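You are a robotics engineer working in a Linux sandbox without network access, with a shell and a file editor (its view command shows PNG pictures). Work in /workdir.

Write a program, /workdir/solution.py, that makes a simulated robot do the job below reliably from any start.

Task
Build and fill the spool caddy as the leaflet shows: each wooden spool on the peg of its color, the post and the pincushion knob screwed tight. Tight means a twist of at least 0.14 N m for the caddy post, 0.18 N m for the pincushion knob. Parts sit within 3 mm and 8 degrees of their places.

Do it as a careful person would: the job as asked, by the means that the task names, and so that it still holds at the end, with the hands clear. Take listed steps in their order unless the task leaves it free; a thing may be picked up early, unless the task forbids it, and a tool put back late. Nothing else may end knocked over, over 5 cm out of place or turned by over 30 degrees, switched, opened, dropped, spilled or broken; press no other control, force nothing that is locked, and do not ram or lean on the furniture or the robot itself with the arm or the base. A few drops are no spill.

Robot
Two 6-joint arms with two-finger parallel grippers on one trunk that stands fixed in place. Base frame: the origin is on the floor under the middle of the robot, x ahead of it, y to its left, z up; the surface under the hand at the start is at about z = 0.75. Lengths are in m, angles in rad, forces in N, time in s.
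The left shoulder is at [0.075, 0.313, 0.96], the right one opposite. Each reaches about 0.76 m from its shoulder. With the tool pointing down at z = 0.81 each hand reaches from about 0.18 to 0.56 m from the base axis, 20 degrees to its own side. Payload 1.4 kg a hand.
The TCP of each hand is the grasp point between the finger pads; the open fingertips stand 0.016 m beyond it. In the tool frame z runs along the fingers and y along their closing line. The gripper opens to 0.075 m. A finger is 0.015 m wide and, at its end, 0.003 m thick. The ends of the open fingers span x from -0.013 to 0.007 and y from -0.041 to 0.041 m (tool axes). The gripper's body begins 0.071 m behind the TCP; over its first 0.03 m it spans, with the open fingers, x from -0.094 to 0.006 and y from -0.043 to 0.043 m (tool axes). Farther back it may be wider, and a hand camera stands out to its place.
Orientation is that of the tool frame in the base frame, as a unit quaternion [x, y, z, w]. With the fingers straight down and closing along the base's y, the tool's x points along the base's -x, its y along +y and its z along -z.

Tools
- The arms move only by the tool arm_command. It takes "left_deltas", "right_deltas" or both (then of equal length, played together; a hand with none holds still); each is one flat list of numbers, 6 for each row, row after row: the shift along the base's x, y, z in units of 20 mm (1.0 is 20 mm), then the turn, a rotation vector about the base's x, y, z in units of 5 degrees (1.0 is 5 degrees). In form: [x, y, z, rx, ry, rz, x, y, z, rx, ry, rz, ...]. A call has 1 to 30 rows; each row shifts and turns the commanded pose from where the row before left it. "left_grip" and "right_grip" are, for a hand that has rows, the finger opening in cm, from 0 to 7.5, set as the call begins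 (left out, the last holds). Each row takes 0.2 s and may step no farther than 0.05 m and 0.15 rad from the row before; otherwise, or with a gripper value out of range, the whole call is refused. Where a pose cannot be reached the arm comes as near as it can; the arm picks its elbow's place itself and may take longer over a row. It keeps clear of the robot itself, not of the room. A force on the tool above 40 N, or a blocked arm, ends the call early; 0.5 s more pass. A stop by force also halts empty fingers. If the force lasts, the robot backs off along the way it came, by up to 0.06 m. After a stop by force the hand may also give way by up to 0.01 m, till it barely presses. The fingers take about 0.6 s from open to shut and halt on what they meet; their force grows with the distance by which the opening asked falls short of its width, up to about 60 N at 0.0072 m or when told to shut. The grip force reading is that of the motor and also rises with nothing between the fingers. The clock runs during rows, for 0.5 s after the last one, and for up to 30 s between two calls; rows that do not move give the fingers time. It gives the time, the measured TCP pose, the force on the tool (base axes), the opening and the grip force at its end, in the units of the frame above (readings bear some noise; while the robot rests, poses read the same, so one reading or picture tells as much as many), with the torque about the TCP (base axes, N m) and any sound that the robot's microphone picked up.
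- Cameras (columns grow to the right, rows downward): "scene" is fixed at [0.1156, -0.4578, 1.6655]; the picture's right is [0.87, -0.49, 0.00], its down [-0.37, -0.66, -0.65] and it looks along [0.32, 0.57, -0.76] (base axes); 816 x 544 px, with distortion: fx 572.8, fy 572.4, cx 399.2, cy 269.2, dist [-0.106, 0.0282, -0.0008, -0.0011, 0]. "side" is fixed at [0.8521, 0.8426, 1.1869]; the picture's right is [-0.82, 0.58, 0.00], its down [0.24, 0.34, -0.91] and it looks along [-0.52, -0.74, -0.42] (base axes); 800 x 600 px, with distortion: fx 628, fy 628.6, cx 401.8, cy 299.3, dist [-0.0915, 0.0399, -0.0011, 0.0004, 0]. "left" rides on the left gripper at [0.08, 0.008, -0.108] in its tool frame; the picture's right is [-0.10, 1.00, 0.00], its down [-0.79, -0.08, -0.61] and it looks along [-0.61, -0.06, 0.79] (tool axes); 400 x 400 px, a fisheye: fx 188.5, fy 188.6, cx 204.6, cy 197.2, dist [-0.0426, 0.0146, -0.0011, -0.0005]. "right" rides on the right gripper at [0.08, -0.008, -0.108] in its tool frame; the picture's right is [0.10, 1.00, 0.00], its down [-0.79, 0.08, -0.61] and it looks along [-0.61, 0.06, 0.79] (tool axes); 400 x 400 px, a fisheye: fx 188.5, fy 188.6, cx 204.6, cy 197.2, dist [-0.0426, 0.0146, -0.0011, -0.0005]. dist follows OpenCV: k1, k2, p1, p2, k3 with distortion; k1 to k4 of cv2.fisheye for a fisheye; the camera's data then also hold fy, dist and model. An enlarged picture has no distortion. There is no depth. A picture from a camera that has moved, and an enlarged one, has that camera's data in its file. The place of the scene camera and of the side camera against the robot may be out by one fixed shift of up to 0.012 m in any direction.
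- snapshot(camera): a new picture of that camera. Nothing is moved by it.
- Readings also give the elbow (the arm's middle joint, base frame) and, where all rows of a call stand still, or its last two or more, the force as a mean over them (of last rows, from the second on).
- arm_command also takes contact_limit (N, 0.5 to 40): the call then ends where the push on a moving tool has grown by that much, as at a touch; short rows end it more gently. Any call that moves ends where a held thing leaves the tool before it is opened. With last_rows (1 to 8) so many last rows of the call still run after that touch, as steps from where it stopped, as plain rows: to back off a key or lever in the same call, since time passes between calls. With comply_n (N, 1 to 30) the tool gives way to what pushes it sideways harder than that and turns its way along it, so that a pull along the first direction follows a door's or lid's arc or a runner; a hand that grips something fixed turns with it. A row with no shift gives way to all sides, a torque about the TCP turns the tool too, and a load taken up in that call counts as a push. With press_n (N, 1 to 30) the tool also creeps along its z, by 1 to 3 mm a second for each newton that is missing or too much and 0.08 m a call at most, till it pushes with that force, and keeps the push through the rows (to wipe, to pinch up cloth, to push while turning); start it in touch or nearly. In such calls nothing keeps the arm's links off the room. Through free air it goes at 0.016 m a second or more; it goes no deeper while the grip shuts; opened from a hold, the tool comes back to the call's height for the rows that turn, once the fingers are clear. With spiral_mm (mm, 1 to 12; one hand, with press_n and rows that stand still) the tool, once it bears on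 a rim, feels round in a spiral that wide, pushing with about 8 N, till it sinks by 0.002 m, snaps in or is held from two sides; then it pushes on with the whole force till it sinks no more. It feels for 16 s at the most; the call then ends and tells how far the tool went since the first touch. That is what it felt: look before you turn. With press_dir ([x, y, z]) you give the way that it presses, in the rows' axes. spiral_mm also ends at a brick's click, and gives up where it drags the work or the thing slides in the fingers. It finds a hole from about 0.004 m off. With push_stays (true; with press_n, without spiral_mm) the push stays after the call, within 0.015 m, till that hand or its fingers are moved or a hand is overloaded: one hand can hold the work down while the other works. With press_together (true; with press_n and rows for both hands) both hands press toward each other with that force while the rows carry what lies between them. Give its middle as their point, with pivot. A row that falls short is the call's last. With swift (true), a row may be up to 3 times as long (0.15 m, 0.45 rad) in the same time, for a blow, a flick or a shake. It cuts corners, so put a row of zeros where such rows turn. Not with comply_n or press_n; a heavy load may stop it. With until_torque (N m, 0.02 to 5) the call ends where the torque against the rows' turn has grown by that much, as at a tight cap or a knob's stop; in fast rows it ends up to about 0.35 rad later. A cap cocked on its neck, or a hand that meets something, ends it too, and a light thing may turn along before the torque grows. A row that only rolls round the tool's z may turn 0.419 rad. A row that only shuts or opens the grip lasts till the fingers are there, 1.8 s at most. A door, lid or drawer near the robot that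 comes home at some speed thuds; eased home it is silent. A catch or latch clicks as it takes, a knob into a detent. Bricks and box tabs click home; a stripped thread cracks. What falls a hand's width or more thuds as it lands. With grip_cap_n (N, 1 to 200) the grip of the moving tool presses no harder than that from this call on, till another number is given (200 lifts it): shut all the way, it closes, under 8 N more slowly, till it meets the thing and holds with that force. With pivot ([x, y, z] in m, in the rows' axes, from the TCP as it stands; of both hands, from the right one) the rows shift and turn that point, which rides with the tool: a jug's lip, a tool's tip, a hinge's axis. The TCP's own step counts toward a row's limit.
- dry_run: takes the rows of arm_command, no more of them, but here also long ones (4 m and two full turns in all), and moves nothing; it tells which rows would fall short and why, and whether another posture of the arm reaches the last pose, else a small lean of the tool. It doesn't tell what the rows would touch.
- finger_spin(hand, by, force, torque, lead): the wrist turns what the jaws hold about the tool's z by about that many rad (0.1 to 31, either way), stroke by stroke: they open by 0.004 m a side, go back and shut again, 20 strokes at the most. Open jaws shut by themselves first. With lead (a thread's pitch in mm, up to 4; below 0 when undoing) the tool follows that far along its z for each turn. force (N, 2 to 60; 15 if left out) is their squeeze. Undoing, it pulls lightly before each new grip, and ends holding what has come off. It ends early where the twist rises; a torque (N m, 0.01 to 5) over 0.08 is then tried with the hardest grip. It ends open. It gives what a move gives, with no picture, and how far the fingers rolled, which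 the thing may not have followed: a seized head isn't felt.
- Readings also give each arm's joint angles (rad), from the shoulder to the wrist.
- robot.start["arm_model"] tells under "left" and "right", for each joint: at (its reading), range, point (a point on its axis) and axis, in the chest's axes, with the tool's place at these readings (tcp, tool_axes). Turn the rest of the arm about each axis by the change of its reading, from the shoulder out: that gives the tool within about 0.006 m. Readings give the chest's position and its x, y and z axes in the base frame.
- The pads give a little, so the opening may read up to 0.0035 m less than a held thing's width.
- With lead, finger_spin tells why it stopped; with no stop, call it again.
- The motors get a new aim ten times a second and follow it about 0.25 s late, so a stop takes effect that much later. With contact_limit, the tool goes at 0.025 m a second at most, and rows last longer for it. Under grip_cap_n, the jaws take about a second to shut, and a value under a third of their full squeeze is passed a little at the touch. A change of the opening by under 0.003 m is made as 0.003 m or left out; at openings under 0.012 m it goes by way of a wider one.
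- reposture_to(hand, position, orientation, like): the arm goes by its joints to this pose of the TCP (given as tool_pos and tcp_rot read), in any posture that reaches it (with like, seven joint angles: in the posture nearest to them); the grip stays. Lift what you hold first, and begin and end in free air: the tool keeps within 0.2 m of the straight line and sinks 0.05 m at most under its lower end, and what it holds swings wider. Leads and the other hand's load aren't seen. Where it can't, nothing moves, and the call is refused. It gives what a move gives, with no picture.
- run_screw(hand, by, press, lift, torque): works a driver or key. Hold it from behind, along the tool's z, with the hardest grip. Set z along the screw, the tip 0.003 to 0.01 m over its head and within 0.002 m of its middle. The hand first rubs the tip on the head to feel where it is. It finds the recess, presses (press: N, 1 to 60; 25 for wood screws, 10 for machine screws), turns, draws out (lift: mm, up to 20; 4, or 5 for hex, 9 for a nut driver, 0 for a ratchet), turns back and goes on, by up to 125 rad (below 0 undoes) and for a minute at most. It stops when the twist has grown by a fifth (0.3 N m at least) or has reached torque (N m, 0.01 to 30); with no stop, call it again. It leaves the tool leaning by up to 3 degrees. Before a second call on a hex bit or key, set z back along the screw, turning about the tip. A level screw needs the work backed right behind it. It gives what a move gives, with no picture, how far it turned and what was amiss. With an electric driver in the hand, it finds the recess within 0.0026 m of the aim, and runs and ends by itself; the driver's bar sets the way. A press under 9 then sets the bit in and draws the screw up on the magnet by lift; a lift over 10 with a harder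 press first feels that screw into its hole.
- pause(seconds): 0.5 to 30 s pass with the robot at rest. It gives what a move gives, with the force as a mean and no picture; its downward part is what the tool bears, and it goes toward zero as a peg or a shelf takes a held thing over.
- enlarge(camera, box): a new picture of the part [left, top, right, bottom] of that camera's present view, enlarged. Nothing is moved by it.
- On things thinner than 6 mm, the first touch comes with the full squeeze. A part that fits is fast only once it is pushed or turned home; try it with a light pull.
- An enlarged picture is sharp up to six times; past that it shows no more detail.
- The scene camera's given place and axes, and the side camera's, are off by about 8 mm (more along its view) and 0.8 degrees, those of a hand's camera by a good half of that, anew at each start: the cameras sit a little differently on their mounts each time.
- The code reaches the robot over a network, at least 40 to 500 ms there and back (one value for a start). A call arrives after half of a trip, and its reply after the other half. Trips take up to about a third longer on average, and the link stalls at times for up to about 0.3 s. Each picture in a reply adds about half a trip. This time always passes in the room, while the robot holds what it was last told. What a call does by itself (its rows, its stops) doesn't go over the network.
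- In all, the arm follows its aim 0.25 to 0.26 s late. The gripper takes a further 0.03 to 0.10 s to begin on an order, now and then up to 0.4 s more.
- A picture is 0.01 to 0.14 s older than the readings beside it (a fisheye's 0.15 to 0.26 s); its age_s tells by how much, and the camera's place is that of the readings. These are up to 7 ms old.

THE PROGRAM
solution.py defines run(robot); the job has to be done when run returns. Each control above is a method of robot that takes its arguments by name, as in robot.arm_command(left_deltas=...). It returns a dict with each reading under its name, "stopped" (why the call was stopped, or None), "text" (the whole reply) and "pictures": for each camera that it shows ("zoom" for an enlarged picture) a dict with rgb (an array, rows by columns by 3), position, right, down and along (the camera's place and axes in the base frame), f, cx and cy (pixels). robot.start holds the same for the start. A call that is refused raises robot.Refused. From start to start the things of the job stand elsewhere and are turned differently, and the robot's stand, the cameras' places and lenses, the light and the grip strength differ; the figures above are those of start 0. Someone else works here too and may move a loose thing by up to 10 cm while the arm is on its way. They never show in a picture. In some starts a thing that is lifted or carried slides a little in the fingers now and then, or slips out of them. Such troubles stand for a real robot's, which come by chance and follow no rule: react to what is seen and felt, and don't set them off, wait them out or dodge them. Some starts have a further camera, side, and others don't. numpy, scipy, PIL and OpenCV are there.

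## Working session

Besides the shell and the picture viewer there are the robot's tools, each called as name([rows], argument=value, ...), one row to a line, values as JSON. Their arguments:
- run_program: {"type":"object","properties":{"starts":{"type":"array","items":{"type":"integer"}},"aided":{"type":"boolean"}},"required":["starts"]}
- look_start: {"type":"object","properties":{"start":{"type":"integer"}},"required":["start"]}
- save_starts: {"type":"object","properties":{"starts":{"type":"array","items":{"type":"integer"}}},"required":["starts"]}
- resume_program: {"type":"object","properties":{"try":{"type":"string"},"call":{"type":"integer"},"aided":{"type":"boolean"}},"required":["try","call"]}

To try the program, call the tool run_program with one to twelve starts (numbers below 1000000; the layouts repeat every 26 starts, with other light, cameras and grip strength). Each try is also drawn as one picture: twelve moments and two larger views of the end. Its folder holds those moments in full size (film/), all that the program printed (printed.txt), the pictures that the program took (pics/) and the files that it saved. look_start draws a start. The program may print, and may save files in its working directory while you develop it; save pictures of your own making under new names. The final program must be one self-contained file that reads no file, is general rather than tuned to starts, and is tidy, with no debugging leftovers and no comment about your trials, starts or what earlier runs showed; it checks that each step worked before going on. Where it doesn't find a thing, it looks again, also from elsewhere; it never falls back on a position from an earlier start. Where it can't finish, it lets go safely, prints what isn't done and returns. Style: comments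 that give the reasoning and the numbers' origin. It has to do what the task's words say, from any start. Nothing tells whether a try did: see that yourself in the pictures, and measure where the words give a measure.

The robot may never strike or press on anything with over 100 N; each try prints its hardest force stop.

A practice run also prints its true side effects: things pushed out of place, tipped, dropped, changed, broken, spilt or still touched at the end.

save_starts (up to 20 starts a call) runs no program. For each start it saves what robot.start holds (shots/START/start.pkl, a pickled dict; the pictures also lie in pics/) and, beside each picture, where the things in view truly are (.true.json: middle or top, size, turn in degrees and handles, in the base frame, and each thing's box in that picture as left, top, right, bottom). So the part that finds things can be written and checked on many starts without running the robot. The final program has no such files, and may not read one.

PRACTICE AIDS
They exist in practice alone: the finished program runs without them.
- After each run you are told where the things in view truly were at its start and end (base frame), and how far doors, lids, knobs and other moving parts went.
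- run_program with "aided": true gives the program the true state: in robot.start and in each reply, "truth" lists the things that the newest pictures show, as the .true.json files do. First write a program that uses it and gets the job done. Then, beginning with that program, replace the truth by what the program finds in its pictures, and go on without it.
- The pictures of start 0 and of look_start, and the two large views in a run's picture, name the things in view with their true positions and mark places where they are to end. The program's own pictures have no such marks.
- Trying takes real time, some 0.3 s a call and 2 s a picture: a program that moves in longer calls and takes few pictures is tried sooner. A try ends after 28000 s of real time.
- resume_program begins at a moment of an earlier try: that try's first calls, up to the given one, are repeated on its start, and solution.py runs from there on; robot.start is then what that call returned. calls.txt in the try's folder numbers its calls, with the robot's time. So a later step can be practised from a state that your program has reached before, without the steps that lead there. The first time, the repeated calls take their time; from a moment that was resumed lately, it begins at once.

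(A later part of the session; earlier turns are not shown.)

```bash
cd /workdir && wc -l src/*.py && cat src/10_geometry.py src/20_shapes.py
```

```text
   123 src/10_geometry.py
   205 src/20_shapes.py
   196 src/30_vision.py
   182 src/35_finding.py
   237 src/40_arm.py
    41 src/45_calibration.py
   131 src/50_rig.py
   158 src/55_world.py
   328 src/60_planning.py
   260 src/65_lookout.py
   340 src/70_job.py
  2201 total
from contextlib import suppress
from dataclasses import dataclass, replace
from functools import cached_property
from itertools import combinations_with_replacement, islice

import cv2
import numpy as np
from scipy.optimize import least_squares
from scipy.spatial.transform import Rotation

MM = 0.001
DEG = np.pi / 180
UP = np.array([0.0, 0.0, 1.0])
TABLE = 0.75        # height of the table top, from the task


class Trouble(Exception):
    """A step did not work out; the caller looks again and retries, or gives up."""


# ---------------------------------------------------------------------------------------------
# Poses: 4 x 4 matrices in the robot's base frame. Most helpers also take stacks of them.
# ---------------------------------------------------------------------------------------------

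def pose(rotation=np.eye(3), position=(0.0, 0.0, 0.0)):
    rotation, position = np.asarray(rotation), np.asarray(position)
    T = np.zeros(np.broadcast_shapes(rotation.shape[:-2], position.shape[:-1]) + (4, 4))
    T[..., :3, :3], T[..., :3, 3], T[..., 3, 3] = rotation, position, 1.0
    return T


def shift(x=0.0, y=0.0, z=0.0):
    return pose(position=np.stack(np.broadcast_arrays(x, y, z), -1))


def turn(axis, angle):
    """Rotation about the x, y or z axis (0, 1, 2)."""
    T = pose(position=np.zeros(np.shape(angle) + (3,)))
    i, j = (axis + 1) % 3, (axis + 2) % 3
    T[..., i, i] = T[..., j, j] = np.cos(angle)
    T[..., j, i], T[..., i, j] = np.sin(angle), -np.sin(angle)
    return T


def inverse(T):
    back = np.swapaxes(T[..., :3, :3], -1, -2)
    return pose(back, -(back @ T[..., :3, 3:])[..., 0])


def carry(T, points):
    """Points (n x 3) given in the frame T, in the frame that T is given in."""
    return points @ np.swapaxes(T[..., :3, :3], -1, -2) + T[..., None, :3, 3]


def nudged(T, step):
    """T shifted by step[:3] and turned about its own origin by the rotation vector step[3:]."""
    spin = Rotation.from_rotvec(step[..., 3:].reshape(-1, 3)).as_matrix().reshape(step.shape[:-1] + (3, 3))
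    return pose(spin @ T[..., :3, :3], T[..., :3, 3] + step[..., :3])


def between(A, B):
    """The step that nudges A to B."""
    move, spin = B[..., :3, 3] - A[..., :3, 3], B[..., :3, :3] @ np.swapaxes(A[..., :3, :3], -1, -2)
    return np.concatenate([move, Rotation.from_matrix(spin.reshape(-1, 3, 3)).as_rotvec().reshape(move.shape)], -1)


def length(v):
    return np.linalg.norm(v, axis=-1)


def unit(v):
    return v / (length(v)[..., None] + 1e-12)


def wrap(angle, period=2 * np.pi):
    return (angle + period / 2) % period - period / 2


def yaw_of(T):
    return np.arctan2(T[..., 1, 0], T[..., 0, 0])


def tilt_of(T):
    return np.arccos(np.clip(T[..., 2, 2], -1, 1))


def heading_of(v):
    return np.arctan2(v[..., 1], v[..., 0])


def on_table(T):
    """T set level on the table; its place and yaw stay."""
    return shift(*T[:2, 3], TABLE) @ turn(2, yaw_of(T))


def lowered(T, eye, by):
    """T moved along the line of sight from eye till it is lower by so much."""
    sight = T[:3, 3] - eye
    return pose(position=sight * by / max(-sight[2], 0.01)) @ T


def about(point, T):
    """The motion T, made about this point in place of the origin."""
    return pose(position=point) @ T @ pose(position=-point)


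def grid(*axes):
    """All combinations of the given values, as one flat array for each."""
    return [values.ravel() for values in np.meshgrid(*axes, indexing='ij')]


def ball(centre, radius):
    """Points that span a ball."""
    return centre + radius * np.r_[np.eye(3), -np.eye(3)]


def tool_facing(heading, pitch):
    """Fingers closing level, and leaning by pitch from straight down toward heading.

    The hand camera is then on the side away from heading.
    """
    return turn(2, heading) @ turn(1, np.pi - np.asarray(pitch))


# ---------------------------------------------------------------------------------------------
# The kit. Every piece is made of turned bodies. Their profiles (radius and height in mm, from
# the foot up) were measured in enlarged pictures and are good to about 0.1 mm.
# ---------------------------------------------------------------------------------------------

class Shape:
    """Turned bodies with parallel axes: (x, y, [(radius, height, finish of the face up to there)])."""

    def __init__(self, *bodies):
        self.bodies, faces, rings, finish = bodies, [], [], []
        for x, y, profile in bodies:
            first = len(faces)
            for a, b in zip(profile, profile[1:]):
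                faces.append((x, y, a[0], a[1], b[0], b[1]))
                finish.append(b[2])
            last = len(faces) - 1
            rings += [(x, y, p[0], p[1], max(first + i - 1, first), min(first + i, last))
                      for i, p in enumerate(profile) if p[0] > 0]
        self.faces = np.array(faces) * MM
        self.rings, self.ring_faces = np.array(rings)[:, :4] * MM, np.array(rings)[:, 4:].astype(int)
        run = self.faces[:, 4:] - self.faces[:, 2:4]
        self.widths, self.normals = length(run), unit(run)[:, ::-1] * [1, -1]
        a, b = self.ring_faces.T
        self.finish = finish = np.array(finish)
        # A ring that is no outline shows well where the finish changes, faintly at a crease.
        creased = (self.normals[a] * self.normals[b]).sum(1) < 0.5
        self.ring_shows = np.where((finish[a] != finish[b]) | (a == b), 1.0, 0.3 * creased)
        self.height = self.rings[:, 3].max()
        self.radius = (length(self.rings[:, :2]) + self.rings[:, 2]).max()
        self.span = np.hypot(self.radius, self.height / 2)
        c, s = np.cos(np.arange(16) * np.pi / 8), np.sin(np.arange(16) * np.pi / 8)
        self.rims = np.vstack([np.c_[x + r * c, y + r * s, z + 0 * c] for x, y, r, z in self.rings])

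    def middle(self, T):
        return T[..., :3, 3] + T[..., :3, 2] * self.height / 2

    def placed(self, middle, heading=0.0, tilt=0.0):
        """The pose that has its middle there and its axis leaning by tilt toward heading."""
        return pose(position=middle) @ turn(2, heading) @ turn(1, tilt) @ shift(z=-self.height / 2)

    def around(self, T, margin):
        """Points that span the shape and a margin."""
        return ball(self.middle(T), self.span + margin)

    def moved(self, dx, dy, dz):
        """Its bodies, shifted (mm), to be built into another shape."""
        return [(x + dx, y + dy, [(r, z + dz, *finish) for r, z, *finish in profile]) for x, y, profile in self.bodies]

    def cast(self, eye, rays):
        """For each ray eye + t * ray: t and the face of its first hit (inf and -1 for a miss)."""
        x, y, r0, z0, r1, z1 = self.faces.T
        ex, ey = eye[0] - x, eye[1] - y
        dx, dy, dz = rays.T[..., None]
        flat = z1 == z0
        slope = (r1 - r0) / np.where(flat, 1, z1 - z0)
        r = r0 + slope * (eye[2] - z0)
        a, b = dx * dx + dy * dy - (slope * dz) ** 2, ex * dx + ey * dy - r * slope * dz
        with np.errstate(all='ignore'):
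            t = (z0 - eye[2]) / dz
            off = np.hypot(ex + t * dx, ey + t * dy)
            hit = np.where(flat & (t > 0) & ((off - r0) * (off - r1) <= 0), t, np.inf)
            root = np.sqrt(b * b - a * (ex * ex + ey * ey - r * r))
            for t in ((-b - root) / a, (-b + root) / a):
                z = eye[2] + t * dz
                hit = np.where(~flat & (t > 0) & (t < hit) & ((z - z0) * (z - z1) <= 0), t, hit)
        t = hit.min(1)
        return t, np.where(np.isfinite(t), hit.argmin(1), -1)

    def edges(self, eye, spacing):
        """Points, tangents and weights of the edges that show from eye."""
        def spread(counts):
            owner = np.repeat(np.arange(len(counts)), counts)
            return owner, (np.arange(len(owner)) - (np.cumsum(counts) - counts)[owner] + 0.5) / counts[owner]

        ring, part = spread(np.clip(2 * np.pi * self.rings[:, 2] / spacing, 10, 160).astype(int))
        x, y, r, z = self.rings[ring].T
        c, s = np.cos(2 * np.pi * part), np.sin(2 * np.pi * part)
        points, tangents = np.c_[x + r * c, y + r * s, z], np.c_[-s, c, 0 * c]
        sight = eye - points
        sight = np.c_[sight[:, 0] * c + sight[:, 1] * s, sight[:, 2]]
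        front = (self.normals[self.ring_faces[ring]] * sight[:, None]).sum(2) > 0
        weights = np.where(front[:, 0] != front[:, 1], 1.0, front[:, 0] * self.ring_shows[ring])

        # The two straight outlines of each cone or cylinder face.
        counts = np.maximum(1, np.round(self.widths / spacing)).astype(int) * (self.normals[:, 0] > 0.05)
        face, part = spread(counts)
        x, y, r0, z0, r1, z1 = self.faces[face].T
        graze = (r0 - self.normals[face, 1] / self.normals[face, 0] * (eye[2] - z0)) / np.hypot(eye[0] - x, eye[1] - y)
        for side in (-1, 1):
            angle = np.arctan2(eye[1] - y, eye[0] - x) + side * np.arccos(np.clip(graze, -1, 1))
            c, s, r = np.cos(angle), np.sin(angle), r0 + part * (r1 - r0)
            points = np.r_[points, np.c_[x + r * c, y + r * s, z0 + part * (z1 - z0)]]
            tangents = np.r_[tangents, unit(np.c_[(r1 - r0) * c, (r1 - r0) * s, z1 - z0])]
            weights = np.r_[weights, np.minimum(1, self.widths[face] / spacing) * (np.abs(graze) < 1)]
        points, tangents, weights = points[weights > 0], tangents[weights > 0], weights[weights > 0]
        open_ = (1 - self.cast(eye, points - eye)[0]) * length(points - eye) < 0.6 * MM
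        return points[open_], tangents[open_], weights[open_]


# The leaflet's view from above: red in front, then these against the clock.
PEG_COLOURS = ('red', 'orange', 'yellow', 'green', 'blue', 'purple', 'white')
PEGS = {colour: 66.0 * np.array([np.sin(2 * np.pi * i / 7), -np.cos(2 * np.pi * i / 7)])
        for i, colour in enumerate(PEG_COLOURS)}
PINS = [39.0 * np.array([np.cos(angle), np.sin(angle)]) for angle in np.array([45, 135, 225, -45]) * DEG]

BASE = Shape(
    (0, 0, [(0, -1), (83, -1, 'walnut'), (87.4, 3.4, 'walnut'), (87.75, 13.4, 'walnut'), (83.95, 20, 'walnut'),
            (0, 20, 'walnut')]),
    (0, 0, [(2.5, 20), (2.5, 32.8, 'steel'), (1.9, 33.8, 'steel'), (0, 33.8, 'steel')]),
    *[(*PEGS[colour], [(16.47, 20.1), (2.93, 20.1, colour), (2.93, 48.4, 'beech'), (2.45, 49.4, 'beech'),
                       (0, 49.4, 'beech')]) for colour in PEG_COLOURS])
POST = Shape((0, 0, [(0, 14), (3.2, 14, 'hole'), (3.2, 0, 'hole'), (14.92, 0, 'walnut'), (14.92, 14.85, 'walnut'),
                     (9, 20.1, 'walnut'), (11.97, 26.7, 'walnut'), (11.97, 57.5, 'walnut'), (9.1, 65.65, 'walnut'),
                     (13.92, 73.6, 'walnut'), (13.92, 79.7, 'walnut'), (2.95, 79.7, 'walnut'), (2.95, 108.4, 'steel'),
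                     (2.1, 109.6, 'steel'), (0, 109.6, 'steel')]))
TIER = Shape(
    (0, 0, [(3.27, 0), (52.9, 0, 'walnut'), (52.9, 6.4, 'walnut'), (52.5, 6.8, 'walnut'), (13.33, 6.8, 'walnut'),
            (13.33, 17.7, 'walnut'), (3.27, 17.7, 'walnut'), (3.27, 0, 'hole')]),
    *[(*pin, [(2.7, 6.8), (2.7, 19.2, 'beech'), (1.7, 20.8, 'beech'), (0, 20.8, 'beech')]) for pin in PINS])
KNOB = Shape((0, 0, [(0, 12), (3.2, 12, 'hole'), (3.2, 0, 'hole'), (15.8, 0, 'walnut'), (15.8, 13, 'walnut'),
                     (22.95, 17.7, 'walnut'), (22.95, 27.7, 'walnut'), (21.7, 31.7, 'cushion'), (19.75, 35.8, 'cushion'),
                     (14.4, 40.6, 'cushion'), (7.3, 43.8, 'cushion'), (0, 44.7, 'cushion')]))
THIMBLE = Shape((0, 0, [(0, 19), (6.3, 17, 'brass'), (8.4, 0, 'brass'), (9.55, 0, 'brass'), (9.55, 1.95, 'brass'),
                        (8.88, 3.3, 'brass'), (7.14, 17.6, 'brass'), (5, 20.85, 'brass'), (0, 20.85, 'brass')]))
BOBBIN = Shape((0, 0, [(3.1, 0), (10.29, 0, 'steel'), (10.29, 1.05, 'steel'), (9.39, 1.05, 'steel'), (9.39, 10.5, 'pink'),
                       (10.29, 10.5, 'steel'), (10.29, 11.55, 'steel'), (3.1, 11.55, 'steel'), (3.1, 0, 'hole')]))

# What a held part is lined up with, once the post is in the base and the tier on the post.
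BASE_WITH_POST = Shape(*BASE.bodies, *POST.moved(0, 0, 20))
TIER_WITH_STUD = Shape(*TIER.bodies, *POST.moved(0, 0, -79.7))


def spool_shape(colour):
    return Shape((0, 0, [(3.5, 0), (4.8, 0, 'beech'), (12.42, 0, colour), (14.5, 0, 'beech'), (14.86, 0.35, 'beech'),
                         (14.86, 2.3, 'beech'), (12.3, 5.1, 'beech'), (14.04, 5.1, colour), (14.04, 35.1, colour),
                         (12.3, 35.1, colour), (14.86, 37.9, 'beech'), (14.86, 39.85, 'beech'), (14.5, 40.2, 'beech'),
                         (12.42, 40.2, 'beech'), (4.8, 40.2, colour), (3.5, 40.2, 'beech'), (3.5, 0, 'hole')]))


@dataclass(eq=False)
class Kind:
    name: str
    shape: Shape
    colour: str                 # the finish by which it is spotted
    bulk: list                  # cylinders that hold it: (x, y, radius, from, to), in mm
    grips: list = ()            # where the pads may take it, best first: (height, width), in mm
    girth: float = 0.0          # what the open fingers have to pass, in mm
    either_end: bool = False    # it is the same upside down
    support: float = 0.5        # share of its edges that a true sighting shows at least


# Grip heights keep the fingertips, which reach 8 mm below the pads' middle, off what the part
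# stands on. Walnut on walnut and steel on the grey table show few edges, hence the lower shares.
BASE_KIND = Kind('caddy base', BASE, 'walnut', [(0, 0, 88, 0, 19), (0, 0, 2.5, 20, 34)]
                 + [(*peg, 3, 20, 49.4) for peg in PEGS.values()])
POST_KIND = Kind('caddy post', POST, 'walnut', [(0, 0, 15, 0, 18), (0, 0, 12, 18, 70), (0, 0, 14, 70, 80), (0, 0, 3, 80, 110)],
                 [(48, 24), (35, 24), (76, 27.8)], 30)
TIER_KIND = Kind('upper tier', TIER, 'walnut', [(0, 0, 53, 0, 5.8), (0, 0, 13.3, 6.8, 17.7)]
                 + [(*pin, 2.7, 6.8, 20.8) for pin in PINS], [(16.3, 26.7)], 26.7, support=0.45)
KNOB_KIND = Kind('pincushion knob', KNOB, 'cushion', [(0, 0, 16, 0, 15), (0, 0, 23, 15, 33), (0, 0, 18, 33, 44)],
                 [(24, 45.9)], 46, support=0.35)
BOBBIN_KIND = Kind('bobbin', BOBBIN, 'pink', [(0, 0, 10.3, 0, 11.6)], [(9.5, 20.6)], 20.6, True, 0.4)
THIMBLE_KIND = Kind('thimble', THIMBLE, 'brass', [(0, 0, 9.5, 0, 4), (0, 0, 8.5, 4, 20.9)], [(12, 16.2), (10, 16.8)], 19)
SPOOL_KINDS = {colour: Kind(f'{colour} spool', spool_shape(colour), colour, [(0, 0, 14.9, 0, 40.2)],
                            [(27, 29.2), (20, 28.6), (34, 29.7)], 29.7, True) for colour in PEG_COLOURS}


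class Outline:
    """Straight edges, as lines through lists of corners."""

    def __init__(self, *outlines):
        self.outlines = outlines

    def edges(self, eye, spacing):
        points, tangents = [], []
        for outline in self.outlines:
            for a, b in zip(outline, outline[1:]):
                count = int(np.clip(length(b - a) / spacing, 3, 14))
                points.append(a + np.linspace(0.15, 0.85, count)[:, None] * (b - a))
                tangents.append(np.tile(unit(b - a), (count, 1)))
        points = np.vstack(points)
        return points, np.vstack(tangents), np.ones(len(points))


SQUARE = np.array([(1, 1, 0), (1, -1, 0), (-1, -1, 0), (-1, 1, 0), (1, 1, 0)])

# The two square boards that parts come on. The larger one has three short pins along one side.
BOARD_HALVES, BOARD_HEIGHT = (0.095, 0.105), 0.009
BOARD_PINS = shift(np.array([-0.071, -0.021, 0.029]), -0.059, BOARD_HEIGHT)

# The leaflet: an A3 sheet that leans back on a stand.
SHEET = shift(z=0.0045) @ turn(1, -60 * DEG) @ shift(x=0.15)      # its middle, from that of its foot
SHEET_HALF = np.array([0.15, 0.21, 0.0])
SHEET_CORNERS = SQUARE * SHEET_HALF
LEAFLET = Outline(carry(SHEET, SHEET_CORNERS))

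# A finger's outline as the hand's own camera sees it, in the tool frame (mm, y from the pad):
# along the straight edge to the tip, and back along the flared edge.
FINGER = np.array([(6.7, 19.4, -40.9), (6.0, 7.82, -12.4), (5.9, 3.02, 14.1), (6.0, 2.04, 15.1),
                   (4.57, 0.25, 16.05), (-8.94, -0.07, 12.15), (-34.7, 0.8, -20.9)]) * MM


def both_fingers(points, opening):
    return [(points + [0, opening / 2, 0]) * [1, side, 1] for side in (-1, 1)]
```

```bash
cd /workdir && cat src/40_arm.py src/45_calibration.py
```

```text
# ---------------------------------------------------------------------------------------------
# The arms. Lengths are those of robot.start["arm_model"]. Joints are counted alike for both
# arms: yaw, three pitches, wrist yaw and roll, all zero with the upper arm upright and the
# forearm and fingers pointing ahead.
# ---------------------------------------------------------------------------------------------

SHOULDER_OUT, UPPER_ARM, FOREARM, WRIST_LINK = 0.02, 0.264, (0.245, 0.06), 0.0741
WRIST_TO_TOOL = shift(x=0.1662, z=-0.044) @ turn(1, np.pi / 2)
# The arm's ranges less a margin. The elbow stays 18 degrees short of straight: near full
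# stretch the robot's own solver hunts, and the hand wanders by centimetres.
JOINT_LOW = np.array([-1.9, -1.45, -1.02, -1.47, -1.35, -1.98])
JOINT_HIGH = np.array([1.9, 1.98, 1.35, 1.47, 1.35, 1.98])
# Friction and play make a joint stop short, by an amount that repeats only if it always arrives
# slowly and from the same side. So exact moves begin at this offset from their goal: about 13 mm
# above it, with the sideways shifts of shoulder and wrist cancelling.
LEAD_IN = np.array([0.012, -0.028, -0.012, 0.032, -0.03, 0.024])
# Commands less readings at rest (rad): a joint droops by DROOP for each N m of load, and friction stops it
# short by FRICTION, and by DRAG more for each N m. Eased along, it goes in jerks of JERK.
DROOP, FRICTION = np.array([0, 0.3, 0.95, 1, 9, 0]) * 1e-3, np.array([6.5, 8.4, 5, 10.3, 11.4, 11.5]) * 1e-3
DRAG, JERK = np.array([0, 1.46, 2, 7.8, 11, 0]) * 1e-3, np.array([3, 5, 6, 13, 7, 10]) * 1e-3

# The motors act as springs (N m/rad); with these figures the force read is the force asked, to 2 N.
STIFFNESS = np.array([80.0, 80.0, 80.0, 10.0, 10.0, 10.0])
# How far the links usually give for each N m, and half the play of each gear (rad).
USUAL_SAG, PLAY = np.array([0, 0.75, 1.4, 5.5, 7.0, 0]) * 1e-3, np.array([3.0, 1.3, 0.4, 0.7, 1.9, 1.0]) * 1e-3
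PAD = shift(z=0.010)        # the middle of what the pads bear on, in the tool frame
WIDEST = 0.075


def hand_balls(opening):
    """The hand as balls (x, y, z, radius) in the tool frame, in clusters of eight.

    Fingers follow their outline; the body is as the task gives it; the camera is a 24 mm cube on a stalk.
    """
    z, across, outer = grid([16, 12, 7, 2, -4, -12, -21, -32, -44, -57, -69], np.linspace(0, 1, 4), [0, 1])
    flare = np.interp(z, [-57, -20.9, 12.15, 16], [-93, -34.7, -8.9, 3])
    thickness = np.interp(z, [-57, -40.9, -12.4, 14.1, 16], [24, 19.4, 7.8, 3, 2])
    fingers = both_fingers(np.c_[6 + across * (flare - 6), outer * thickness, z] * MM, opening)
    fingers = np.c_[np.vstack(fingers), np.tile(np.clip(0.06 * (2 - z), 0, 4), 2) * MM]
    z, around = grid([-95, -135], np.arange(8) * np.pi / 4)
    body = np.c_[-44 + 28 * np.cos(around), 28 * np.sin(around), z, 24 + 0 * z]
    camera_and_wrist = [(87, 7, -118, 16), (87, -7, -118, 16), (62, 0, -126, 10), (36, 0, -134, 10),
                        (-44, 0, -166, 45), (-44, 0, -190, 45), (-44, 0, -215, 45), (-44, 0, -240, 45)]
    return np.r_[fingers, np.r_[body, camera_and_wrist] * MM]


def links(q, mount):
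    """Frames of the six joints, then the tool's pose."""
    q = np.moveaxis(q, -1, 0)
    steps = (turn(2, q[0]), shift(x=SHOULDER_OUT) @ turn(1, q[1]), shift(z=UPPER_ARM) @ turn(1, q[2]),
             shift(x=FOREARM[0], z=FOREARM[1]) @ turn(1, q[3]), shift(x=WRIST_LINK) @ turn(2, q[4]),
             turn(0, q[5]), WRIST_TO_TOOL)
    frames = [pose(position=mount)]
    for step in steps:
        frames.append(frames[-1] @ step)
    return frames[1:]


def joints_for(T, mount):
    """Joints that put the tool at T with the elbow up; a straight elbow where T is out of reach."""
    wrist = T @ inverse(WRIST_TO_TOOL)
    x, y, z = np.moveaxis(wrist[..., :3, 3] - mount, -1, 0)
    yaw = np.arctan2(y, x)
    wrist = turn(2, -yaw) @ wrist
    side, pitch = np.arcsin(np.clip(wrist[..., 1, 0], -1, 1)), np.arctan2(-wrist[..., 2, 0], wrist[..., 0, 0])
    wrist = turn(2, -side) @ turn(1, -pitch) @ wrist
    x, z = np.hypot(x, y) - SHOULDER_OUT - WRIST_LINK * np.cos(pitch), z + WRIST_LINK * np.sin(pitch)
    span, forearm = np.hypot(x, z), np.hypot(*FOREARM)
    shoulder = np.arctan2(x, z) - np.arccos(np.clip((span ** 2 + UPPER_ARM ** 2 - forearm ** 2) / (2 * span * UPPER_ARM), -1, 1))
    both = np.arctan2(FOREARM[1], FOREARM[0]) - np.arctan2(z - UPPER_ARM * np.cos(shoulder), x - UPPER_ARM * np.sin(shoulder))
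    return np.stack([yaw, shoulder, both - shoulder, wrap(pitch - both), side,
                     np.arctan2(wrist[..., 2, 1], wrist[..., 1, 1])], -1)


def gravity_load(q):
    """Torque of the arm's weight on each joint (N m), from rough masses; only its trend matters."""
    frames = links(q, np.zeros(3))
    places = [frame[..., :3, 3] for frame in frames]
    lumps = [(1.47, (places[1] + places[2]) / 2), (0.98, (places[2] + places[3]) / 2), (0.47, (places[3] + places[4]) / 2),
             (0.4, places[4]), (0.7, carry(frames[6], np.array([[-0.03, 0, -0.09]]))[..., 0, :])]
    load = np.zeros(np.shape(q))
    for joint, axis in ((1, 1), (2, 1), (3, 1), (4, 2), (5, 0)):
        moment = sum(mass * np.cross(place - places[joint], -9.81 * UP) for mass, place in lumps[joint - 1:])
        load[..., joint] = (moment * frames[joint][..., :3, axis]).sum(-1)
    return load


def lead(q, way):
    """How far a command has to be ahead of the joints q to move them this way (1 or -1), or to leave them at ease (0)."""
    load = gravity_load(q)
    return way * (FRICTION + DRAG * np.abs(load)) - DROOP * load


def camera_pose(picture):
    axes = np.array([picture['right'], picture['down'], picture['along']], float).T
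    return pose(Rotation.from_matrix(axes).as_matrix(), picture['position'])


class Arm:
    """One arm: what its motors read, how its links truly stand, and what it was last told.

    A joint truly stands at reading + offset + sag * load - PLAY * way, where way, from -1 to 1, tells
    which flank of the gear bears. The whole arm stands a little askew. Calibration finds these figures.
    """

    def __init__(self, name, start):
        self.name, self.side = name, 1 if name == 'left' else -1
        self.mount = np.array([0.06, 0.3 * self.side, 0.96])
        self.offset, self.sag, self.askew = np.zeros(6), USUAL_SAG, np.eye(4)
        self.way = np.ones(6)
        self.note(start)
        self.told, self.goal = self.read(self.q), self.q
        self.camera_read = inverse(self.told) @ camera_pose(start['pictures'][name])
        self.camera = self.camera_read      # its true place on the hand, once that is measured
        self.grip = self.opening
        # At home the hand is drawn back and high, out of the other's way, and its camera overlooks the table.
        home = pose(position=self.mount) @ turn(2, 0.45 * self.side) @ shift(0.24, 0, 0.08)
        self.home = joints_for(home @ tool_facing(-0.9 * self.side, 28 * DEG), self.mount)

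    def note(self, reply):
        rotation = Rotation.from_quat(reply[self.name + '_tcp_rot']).as_matrix()
        self.q = joints_for(pose(rotation, reply[self.name + '_tool_pos']), self.mount)
        self.opening, self.force, self.moment = (np.array(reply[self.name + key]) for key in ('_opening', '_force', '_moment'))

    def read(self, q):
        return links(q, self.mount)[-1]

    def bent(self, q):
        return q + self.offset + self.sag * gravity_load(q)

    def true(self, q):
        return self.askew @ self.read(self.bent(q))

    @property
    def now(self):
        """The reading with the play taken out: what goals are given in."""
        return self.q - PLAY * self.way

    @property
    def tool(self):
        return self.true(self.now)

    @property
    def holding(self):
        """Whether something keeps the fingers from where they were told to go."""
        return self.opening > self.grip + 0.0025

    def solve(self, T):
        q = joints_for(inverse(self.askew) @ T, self.mount) - self.offset
        return q - self.sag * gravity_load(q)

    def margin(self, q):
        """How far (rad) the tightest joint is inside its range."""
        return np.minimum(q - JOINT_LOW, JOINT_HIGH - q).min(-1)

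    def motion(self, q, point):
        """How a point that rides with the tool shifts and turns for each joint (6 joints x 6)."""
        rider = inverse(self.true(q)) @ pose(position=point)
        return between(self.true(q) @ rider, self.true(q + 1e-4 * np.eye(6)) @ rider) / 1e-4

    def slant(self, point):
        """The way that a riding point takes when the shoulder alone lifts it, for each metre of height."""
        way = self.motion(self.now, point)[1, :3]
        return way / way[2]

    def share(self, point, step, exact):
        """Changes of the joints that come nearest to this step of a riding point, each part as exact as given."""
        effect = self.motion(self.now, point).T / exact[:, None]
        return np.linalg.solve(effect.T @ effect + np.eye(6) / 0.04 ** 2, effect.T @ (step / exact))

    def pushing(self, q, point, force):
        """The joints q, overdrawn so that the springs push with this force at a riding point."""
        return q + self.motion(q, point)[:, :3] @ force / STIFFNESS

    def hulls(self):
        """Convex pieces that hold the arm as it stands, fingers first."""
        frames = self.askew @ np.array(links(self.bent(self.now), self.mount))
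        root = np.array([(7, 27, -59), (7, 20, -71), (7, 0, -71), (-96, 0, -71), (-96, 0, -57), (-96, 20, -57)]) * MM
        pieces = [carry(frames[6], finger) for finger in both_fingers(np.r_[FINGER, root], self.opening)]
        around = np.arange(16) * np.pi / 4
        body = np.c_[-0.044 + 0.052 * np.cos(around), 0.052 * np.sin(around), np.repeat([-0.071, -0.19], 8)]
        camera = np.r_[ball(self.camera[:3, 3], 0.025), ball(-0.11 * UP, 0.015)]
        joints = [ball(frame[:3, 3], 0.065) for frame in frames[[0, 2, 3, 4]]]
        return pieces + [np.r_[a, b] for a, b in zip(joints, joints[1:])] + [carry(frames[6], body), carry(frames[6], camera)]

    def line(self, T, speed=0.08, start=None):
        """Goals, one a row (0.2 s), that take the tool straight to T."""
        begin = self.true(self.goal) if start is None else start
        step = between(begin, T)
        count = int(max(length(step[:3]) / speed, length(step[3:]) / (5 * speed)) / 0.2) + 1
        return self.solve(nudged(begin, np.arange(1, count + 1)[:, None] / count * step))

    def sweep(self, q, start=None):
        """Goals that take the joints evenly to q, at the pace that a row allows."""
        begin = self.goal if start is None else start
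        tools = self.read(np.linspace(begin, q, 21))
        steps = between(tools[:-1], tools[1:])
        count = int(20 * max(length(steps[:, :3]).max() / 0.036, length(steps[:, 3:]).max() / 0.115)) + 1
        return np.linspace(begin, q, count + 1)[1:]

    def led(self, goals):
        """Joint commands for these goals: each joint is led by its friction and play."""
        path = np.vstack([self.goal, goals])
        commands, self.way = [], np.where(self.way < 0, -1.0, 1.0)
        for i, q in enumerate(goals):
            # A joint is turned round only for a motion that is worth it.
            ahead = path[i + 1:i + 6] - path[i]
            back = ((q - path[i]) * self.way < 0) & ((ahead * self.way).min(0) < -0.001)
            self.way = np.where(back, -self.way, self.way)
            commands.append(q + self.way * PLAY + lead(q, self.way))
        self.goal = goals[-1]
        return commands

    def rows(self, commands):
        """The rows of arm_command that lead through these joint commands, from the last one on."""
        rows = []
        for T in self.read(np.array(commands)):
            step = between(self.told, T)
            count = int(max(length(step[:3]) / 0.049, length(step[3:]) / 0.147)) + 1
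            # The robot rounds each row to four places; unless that is allowed for, its command drifts off ours.
            rows += [np.round(step / count, 4)] * count
            self.told = nudged(self.told, count * rows[-1])
        return np.array(rows) / np.repeat([0.02, 5 * DEG], 3)

    def trim(self, miss, rates):
        """The change of one or two joints that takes most off a miss; rates tell what each joint does to it."""
        best = miss @ miss, np.zeros(6)
        for joints in combinations_with_replacement((0, 2, 3, 4, 5), 2):
            free = np.isin(np.arange(6), joints)
            change = -np.linalg.pinv(rates.T * free) @ miss
            change = free * np.sign(change) * np.maximum(np.abs(change), 0.7 * JERK)
            # Jerks scatter the outcome, and so does the play of a joint that is turned round.
            left = np.r_[miss + change @ rates, free * (0.3 * JERK + 0.5 * PLAY * (change * self.way < 0)) * length(rates)]
            best = min(best, (left @ left, change), key=lambda option: option[0])
        return best[1]



def place_camera(arm, views):
    """Finds the camera's true place on the hand from (view, outline) of the fingers at several openings."""
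    guess, _ = slide(*views[-1], np.eye(4), 0.014)
    fit = Fit(views, guess, doubt(0.005, 0.007), reaches=(14, 10, 8, 6, 4, 3, 2, 2))
    if fit.support < 0.4:
        raise Trouble(f'the {arm.name} fingers are not to be made out')
    arm.camera = inverse(fit.T) @ arm.camera_read


def calibrate(arms, sightings, base):
    """Sets the arms' errors such that all sightings of the base agree, and gives its pose.

    For each arm, a sighting holds its joints, the base's pose from the camera, and a weight.
    """
    sightings = [[np.array(column) for column in zip(*own)] for own in sightings]
    cameras = [arm.camera for arm in arms]
    # Likely sizes of the unknowns, in mm and mrad.
    size = 1e-3 * np.r_[25, 25, 2, 20, np.tile(np.r_[     # the base: x, y, z, yaw; then for each arm:
        12, 15, 12, 50, 40, 60,             # offsets
        0, 0.4, 0.7, 1.5, 4, 1,             # sag, for each N m
        0.3, 0.3, 0.3, 5, 5, 5,             # the camera's place, beyond what the fingers showed
        8, 4, 4, 5, 8, 0], 2)]              # the arm's stand, which leans back by about 20 mrad

    def adopt(x):
        x = x * size
        for arm, own, camera in zip(arms, x[4:].reshape(2, 4, 6), cameras):
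            arm.offset, arm.sag = own[0], USUAL_SAG + own[1]
            arm.camera = inverse(nudged(np.eye(4), own[2])) @ camera
            arm.askew = nudged(pose(position=arm.mount) @ turn(1, -0.02), own[3]) @ pose(position=-arm.mount)
        return shift(*(base[:3, 3] + x[:3])) @ turn(2, yaw_of(base) + x[3])

    def misfit(x):
        T = adopt(x)
        errors = [(weight @ between(arm.true(q) @ arm.camera @ seen, T)[..., None]).ravel()
                  for arm, (q, seen, weight) in zip(arms, sightings)]
        return np.concatenate(errors + [x])

    rough = least_squares(misfit, np.zeros(len(size))).x
    return adopt(least_squares(misfit, rough, loss='soft_l1', f_scale=2.0).x)
```

```bash
cd /workdir && cat src/50_rig.py src/55_world.py
```

```text
# ---------------------------------------------------------------------------------------------
# The robot as a whole: moving and taking pictures.
# ---------------------------------------------------------------------------------------------

def raw_pixels(lens, slopes):
    """Where rays with these slopes (x/z, y/z) fall in a camera's own, distorted picture."""
    r = np.maximum(length(slopes), 1e-9)[:, None]
    k = lens.get('dist', np.zeros(2))
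    angle = np.arctan(r) if lens.get('model') == 'fisheye' else np.minimum(r, 1.2)
    return slopes / r * angle * (1 + k[0] * angle ** 2 + k[1] * angle ** 4) * lens['f'] + [lens['cx'], lens['cy']]


class Rig:
    def __init__(self, robot):
        self.robot = robot
        self.arms = [Arm(name, robot.start) for name in ('left', 'right')]
        self.lenses = robot.start['pictures']
        self.fixed = {name: camera_pose(lens) for name, lens in self.lenses.items() if name in ('scene', 'side')}
        self.cameras = [name for name in ('scene', 'left', 'right', 'side') if name in self.lenses]

    def call(self, tool, **arguments):
        try:
            reply = getattr(self.robot, tool)(**arguments)
        except self.robot.Refused as refusal:
            raise Trouble(f'{tool} was refused: {refusal}') from refusal
        for arm in self.arms:
            arm.note(reply)
        return reply

    def send(self, arm, commands, grip=None):
        rows = arm.rows(commands)
        if grip is not None:
            arm.grip = float(np.clip(grip, 0, WIDEST))
        for part in np.array_split(rows, (len(rows) + 29) // 30):
            order = {arm.name + '_deltas': part.ravel().tolist()}
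            if grip is not None:
                order[arm.name + '_grip'], grip = 100 * arm.grip, None
            reply = self.call('arm_command', **order)
            if reply['stopped'] or 'out of reach' in reply['text']:
                self.regain(arm)
                if reply['stopped'] or np.abs(rows).max() > 0.05:       # an arm that was only to stay put is still in its place
                    raise Trouble(f"the {arm.name} arm was stopped: {reply['stopped'] or 'it cannot go on that way'}")

    def move(self, arm, goals=None, grip=None, settle=2):
        """Runs the arm through these goals and rests for settle rows; grip is the opening (m) from the start on."""
        commands = arm.led(np.array([arm.goal] if goals is None else goals))
        self.send(arm, commands + commands[-1:] * settle, grip)

    def jog(self, arm, change, rows=1):
        """Moves only the joints that are to change. All are left at ease, so that friction holds them."""
        way = np.sign(change)
        goal = arm.q + change + (way - arm.way) * np.abs(way) * PLAY
        pushes = np.linspace(goal - change, goal, rows + 1)[1:] + lead(goal, way)
        self.fumble(arm, [*pushes, pushes[-1], pushes[-1], goal + lead(goal, 0)])

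    def wiggle(self, arm, point, force):
        """Presses straight down at a riding point, while a side push of a third of that goes once round.

        A bore that friction holds on its peg's chamfer, or jams lower down, slides home under this.
        """
        around = heading_of(arm.mount - point) + np.arange(8) // 2 * np.pi / 2
        pushes = force * np.r_[[-UP], 0.37 * np.c_[np.cos(around), np.sin(around), 0 * around] - UP, [-UP, -UP]]
        sinking = lead(arm.q, np.array([0, 1, 1, 0.5, 0, 0]))
        self.fumble(arm, [arm.pushing(arm.q, point, push) + sinking for push in pushes])
        self.jog(arm, np.zeros(6))

    def fumble(self, arm, commands):
        """Sends commands that move the joints so little that only the readings tell how the gears then bear."""
        before = arm.q
        self.send(arm, commands)
        arm.way = np.clip(arm.way + (arm.q - before) / PLAY, -1, 1)
        arm.goal = arm.now

    def regain(self, arm):
        """Rows count from the last command, which is in doubt after a stop; so give a known one, within the joints' ranges."""
        arm.goal, arm.told = arm.now, arm.read(arm.q)
        for lift in 0.005, 0.03:
            with suppress(Trouble):
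                T = shift(z=lift) @ arm.read(np.clip(arm.q, JOINT_LOW, JOINT_HIGH))
                self.call('reposture_to', hand=arm.name, position=T[:3, 3].tolist(), orientation=Rotation.from_matrix(T[:3, :3]).as_quat().tolist())
                arm.goal, arm.told = arm.now, T
                return

    def arrive(self, arm, q, before=(), grip=None):
        """Goes through the goals in before and comes to rest at q, by the lead-in."""
        via = q + LEAD_IN
        self.move(arm, [*before, *arm.sweep(via, before[-1] if len(before) else None), via, *np.linspace(via, q, 4)[1:]], grip)

    def cameras_from(self, arm):
        """All cameras, this arm's first."""
        return sorted(self.cameras, key=lambda name: name != arm.name)

    def camera(self, name):
        return self.fixed[name] if name in self.fixed else next(arm.tool @ arm.camera for arm in self.arms if arm.name == name)

    def enlarge(self, name, T, points):
        """An enlarged picture that holds these points, from the camera now at T."""
        local = carry(inverse(T), points)
        slopes = np.clip(local[:, :2] / np.maximum(local[:, 2:], 0.02), -1.3, 1.3)
        (x0, y0), (x1, y1) = slopes.min(0), slopes.max(0)
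        corners = raw_pixels(self.lenses[name], np.array([(x0, y0), (x0, y1), (x1, y0), (x1, y1)]))
        size = np.array(self.lenses[name]['rgb'].shape[1::-1])
        low = np.clip([corners[:2, 0].max(), corners[::2, 1].max()], 0, size)
        high = np.clip([corners[2:, 0].min(), corners[1::2, 1].min()], 0, size)
        half = np.maximum(high - low, size / 5.5) / 2       # past six times a picture only gets blurred
        middle = np.clip((low + high) / 2, half, size - half)
        box = [int(round(edge)) for edge in np.r_[middle - half, middle + half]]
        return self.robot.enlarge(camera=name, box=box)['pictures']['zoom']

    def look(self, name, points):
        """An enlarged view of these points."""
        picture = self.enlarge(name, self.camera(name), points)
        for arm in self.arms:
            if arm.name == name:
                # The picture's pose is a finer and later reading of the joints than the last reply.
                arm.q = joints_for(camera_pose(picture) @ inverse(arm.camera_read), arm.mount)
        return self.masked(name, picture, points.mean(0))

    def masked(self, name, picture, point):
        """A view from the camera as it now stands, with the arms masked where they are in front of point."""
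        view = View(picture, self.camera(name))
        for arm in self.arms:
            for piece in arm.hulls()[:2] if arm.name == name else arm.hulls():
                depths = (piece - view.eye) @ view.T[:3, 2]
                if arm.name == name:
                    view.cover(piece, 3)
                elif depths.min() > 0.02 and length(piece - view.eye).min() < length(point - view.eye):
                    view.cover(piece, int(2 * MM * view.scale(point)) + 1)
        return view


# ---------------------------------------------------------------------------------------------
# What is known about the table and the things on it.
# ---------------------------------------------------------------------------------------------

@dataclass(eq=False)
class Seat:
    """Where a part belongs on its host: the pose there, and how far up the peg reaches from that."""
    host: 'Thing'
    T: np.ndarray
    peg: float

    @property
    def pose(self):
        return self.host.T @ self.T


@dataclass(eq=False)
class Thing:
    kind: Kind
    seats: list = ()            # the seats that it may take
    T: np.ndarray = None        # None while it is not known where it is
    seat: Seat = None           # the seat that it has taken
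    thread: float = 0.0         # how high a threaded part rests until it is screwed down
    press: float = 0.0          # the push (N) under which it is tightened
    tight: bool = False

    @property
    def middle(self):
        return self.kind.shape.middle(self.T)

    @property
    def done(self):
        return self.seat is not None and (self.tight or not self.thread)


def distances(points, solid):
    """Signed distances to a cylinder (pose, (radius, half height)) or a box (pose, three half sides)."""
    T, half = solid
    local = np.abs((points - T[:3, 3]) @ T[:3, :3])
    if len(half) == 2:
        local = np.stack([np.hypot(local[..., 0], local[..., 1]), local[..., 2]], -1)
    return length(np.maximum(local - half, 0)) + np.minimum((local - half).max(-1), 0)


def gaps(poses, balls, solids, within):
    """For each pose of a body made of balls, its gap to each solid; within for those that are farther."""
    clusters = balls.reshape(-1, 8, 4)
    middles = clusters[..., :3].mean(1)
    reach = (length(clusters[..., :3] - middles[:, None]) + clusters[..., 3]).max(1)
    middles = carry(poses, middles)
    found = np.full((len(poses), len(solids)), within)
    for k, solid in enumerate(solids):
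        i, j = np.nonzero(distances(middles, solid) - reach < within)
        if len(i):
            np.minimum.at(found[:, k], i, (distances(carry(poses[i], clusters[j, :, :3]), solid) - clusters[j, :, 3]).min(1))
    return found


def solids_of(kind, T):
    return [(T @ shift(x, y, (low + high) / 2), (r, (high - low) / 2)) for x, y, r, low, high in np.array(kind.bulk) * MM]


def balls_of(kind, T):
    """A part as rings of balls, in the frame that T is given in."""
    bulk = np.array(kind.bulk) * MM
    piece, level, around = grid(np.arange(len(bulk)), [0, 0.5, 1], np.arange(8) * np.pi / 4)
    x, y, r, low, high = bulk[piece].T
    return np.c_[carry(T, np.c_[x + 0.9 * r * np.cos(around), y + 0.9 * r * np.sin(around), low + level * (high - low)]), 0.1 * r]


class World:
    def __init__(self):
        self.base = base = Thing(BASE_KIND)
        # The base slips on the table at about 0.2 N m, and 0.055 N m later for each newton on it. Turned
        # until it slips under these pushes, either thread gets about 0.35 N m, twice what is asked.
        self.post = Thing(POST_KIND, [Seat(base, shift(z=0.02), 0.0138)], thread=0.003, press=3.0)
        self.tier = tier = Thing(TIER_KIND, [Seat(base, shift(z=0.0997), 0.0299)])
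        self.knob = Thing(KNOB_KIND, [Seat(tier, shift(z=0.0177), 0.0122)], thread=0.006, press=2.0)
        spools = [Thing(SPOOL_KINDS[colour], [Seat(base, shift(*PEGS[colour] * MM, 0.0201), 0.0293)])
                  for colour in ('green', 'yellow', 'orange', 'red', 'white', 'purple', 'blue')]
        pins = [Seat(tier, shift(*pin * MM, 0.0068), 0.014) for pin in PINS]
        # In the order of the leaflet's steps.
        self.parts = [self.post, *spools, tier, self.knob, *[Thing(BOBBIN_KIND, pins[:3]) for _ in range(3)], Thing(THIMBLE_KIND, pins[3:])]
        self.boards, self.leaflet = [], None

    def things(self, *without):
        return [thing for thing in (self.base, *self.parts) if thing.T is not None and thing not in without]

    def shapes(self, *without):
        return [(thing.kind.shape, thing.T) for thing in self.things(*without)]

    def missing(self, kind):
        """A part of this kind whose place is not known, or None."""
        return next((part for part in self.parts if part.kind is kind and part.T is None), None)

    def loose(self, near, radius):
        """The parts not yet seated that are within radius of near, nearest first."""
        parts = sorted((part for part in self.parts if part.T is not None and not part.seat), key=lambda part: length(part.middle - near))
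        return [part for part in parts if length(part.middle - near) < radius]

    def caddy(self):
        """The shape of the caddy as far as it is built."""
        parts = self.riding(self.base)
        return Shape(*[body for part in parts for body in part.kind.shape.moved(*(inverse(self.base.T) @ part.T)[:3, 3] / MM)])

    def free_seats(self, part):
        return [seat for seat in part.seats if not any(other.seat is seat for other in self.parts)]

    def ready_for(self, part):
        """Whether what the part rests on is in place."""
        below = self.post if part is self.tier else part.seats[0].host
        return below is self.base or below.done

    def riding(self, host):
        """The host and all that is seated on it."""
        return [host] + [rider for part in self.parts if part.seat and part.seat.host is host for rider in self.riding(part)]

    def follow(self, host, T):
        """Takes in that the base or the tier is now at T; the tier turns on its own, but shifts with the base."""
        move, spin = pose(position=(T - host.T)[:3, 3] * [1, 1, 0]), about(host.T[:3, 3], turn(2, yaw_of(T) - yaw_of(host.T)))
        for thing in self.riding(self.base):
            thing.T = move @ (spin if thing in self.riding(host) else np.eye(4)) @ thing.T

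    def ground(self, points):
        """Height of the table, board or base under these points."""
        heights = np.full(points.shape[:-1], TABLE)
        for board, half in self.boards:
            heights[np.abs((points - board[:3, 3]) @ board[:3, :2]).max(-1) < half] = TABLE + BOARD_HEIGHT
        heights[length((points - self.base.T[:3, 3])[..., :2]) < 0.084] = TABLE + 0.02
        return heights

    def solids(self, *without):
        """All that a hand has to miss. Tops count 1 mm low, since a fingertip may graze them."""
        solids = [(shift(z=TABLE - 0.501), (2.0, 2.0, 0.5)),
                  (shift(z=TABLE), (0.15, 0.5, 0.24)),      # the beam that the arms stand on
                  (shift(y=1.2), (2.0, 0.5, 2.0)), (shift(y=-1.2), (2.0, 0.5, 2.0))]        # furniture beside the table
        for board, half in self.boards:
            solids.append((board, (half, half, BOARD_HEIGHT - MM)))
            # The pins are too small to be told from afar, so all four sides are taken to have them.
            solids += [(board @ turn(2, side * np.pi / 2) @ pin, (0.003, 0.006)) for side in range(4) for pin in BOARD_PINS if half > 0.1]
        if self.leaflet is not None:
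            solids.append((self.leaflet @ SHEET @ shift(z=-0.1), SHEET_HALF + [0.002, 0.002, 0.101]))
        return solids + [solid for thing in self.things(*without) for solid in solids_of(thing.kind, thing.T)]

    def settled(self, kind, T, eye):
        """A part's measured pose, put right by what is known: it stands straight and on the ground."""
        shape, axis = kind.shape, T[:3, 2] * (-1 if kind.either_end and T[2, 2] < 0 else 1)
        tilt, middle = np.arccos(np.clip(axis[2], -1, 1)), shape.middle(T)
        T = shape.placed(middle, yaw_of(T)) if tilt < 7 * DEG else shape.placed(middle, heading_of(axis), tilt)
        rims = carry(T, shape.rims)
        for ground in self.ground(rims), self.ground(middle):
            # One picture tells the distance only to 3 or 4 %, so that is what gives way.
            above = (rims[:, 2] - ground).min()
            if abs(above) < 0.04 * (eye - middle)[2]:
                return pose(position=lowered(pose(position=middle), eye, above)[:3, 3] - middle) @ T
        return T
```

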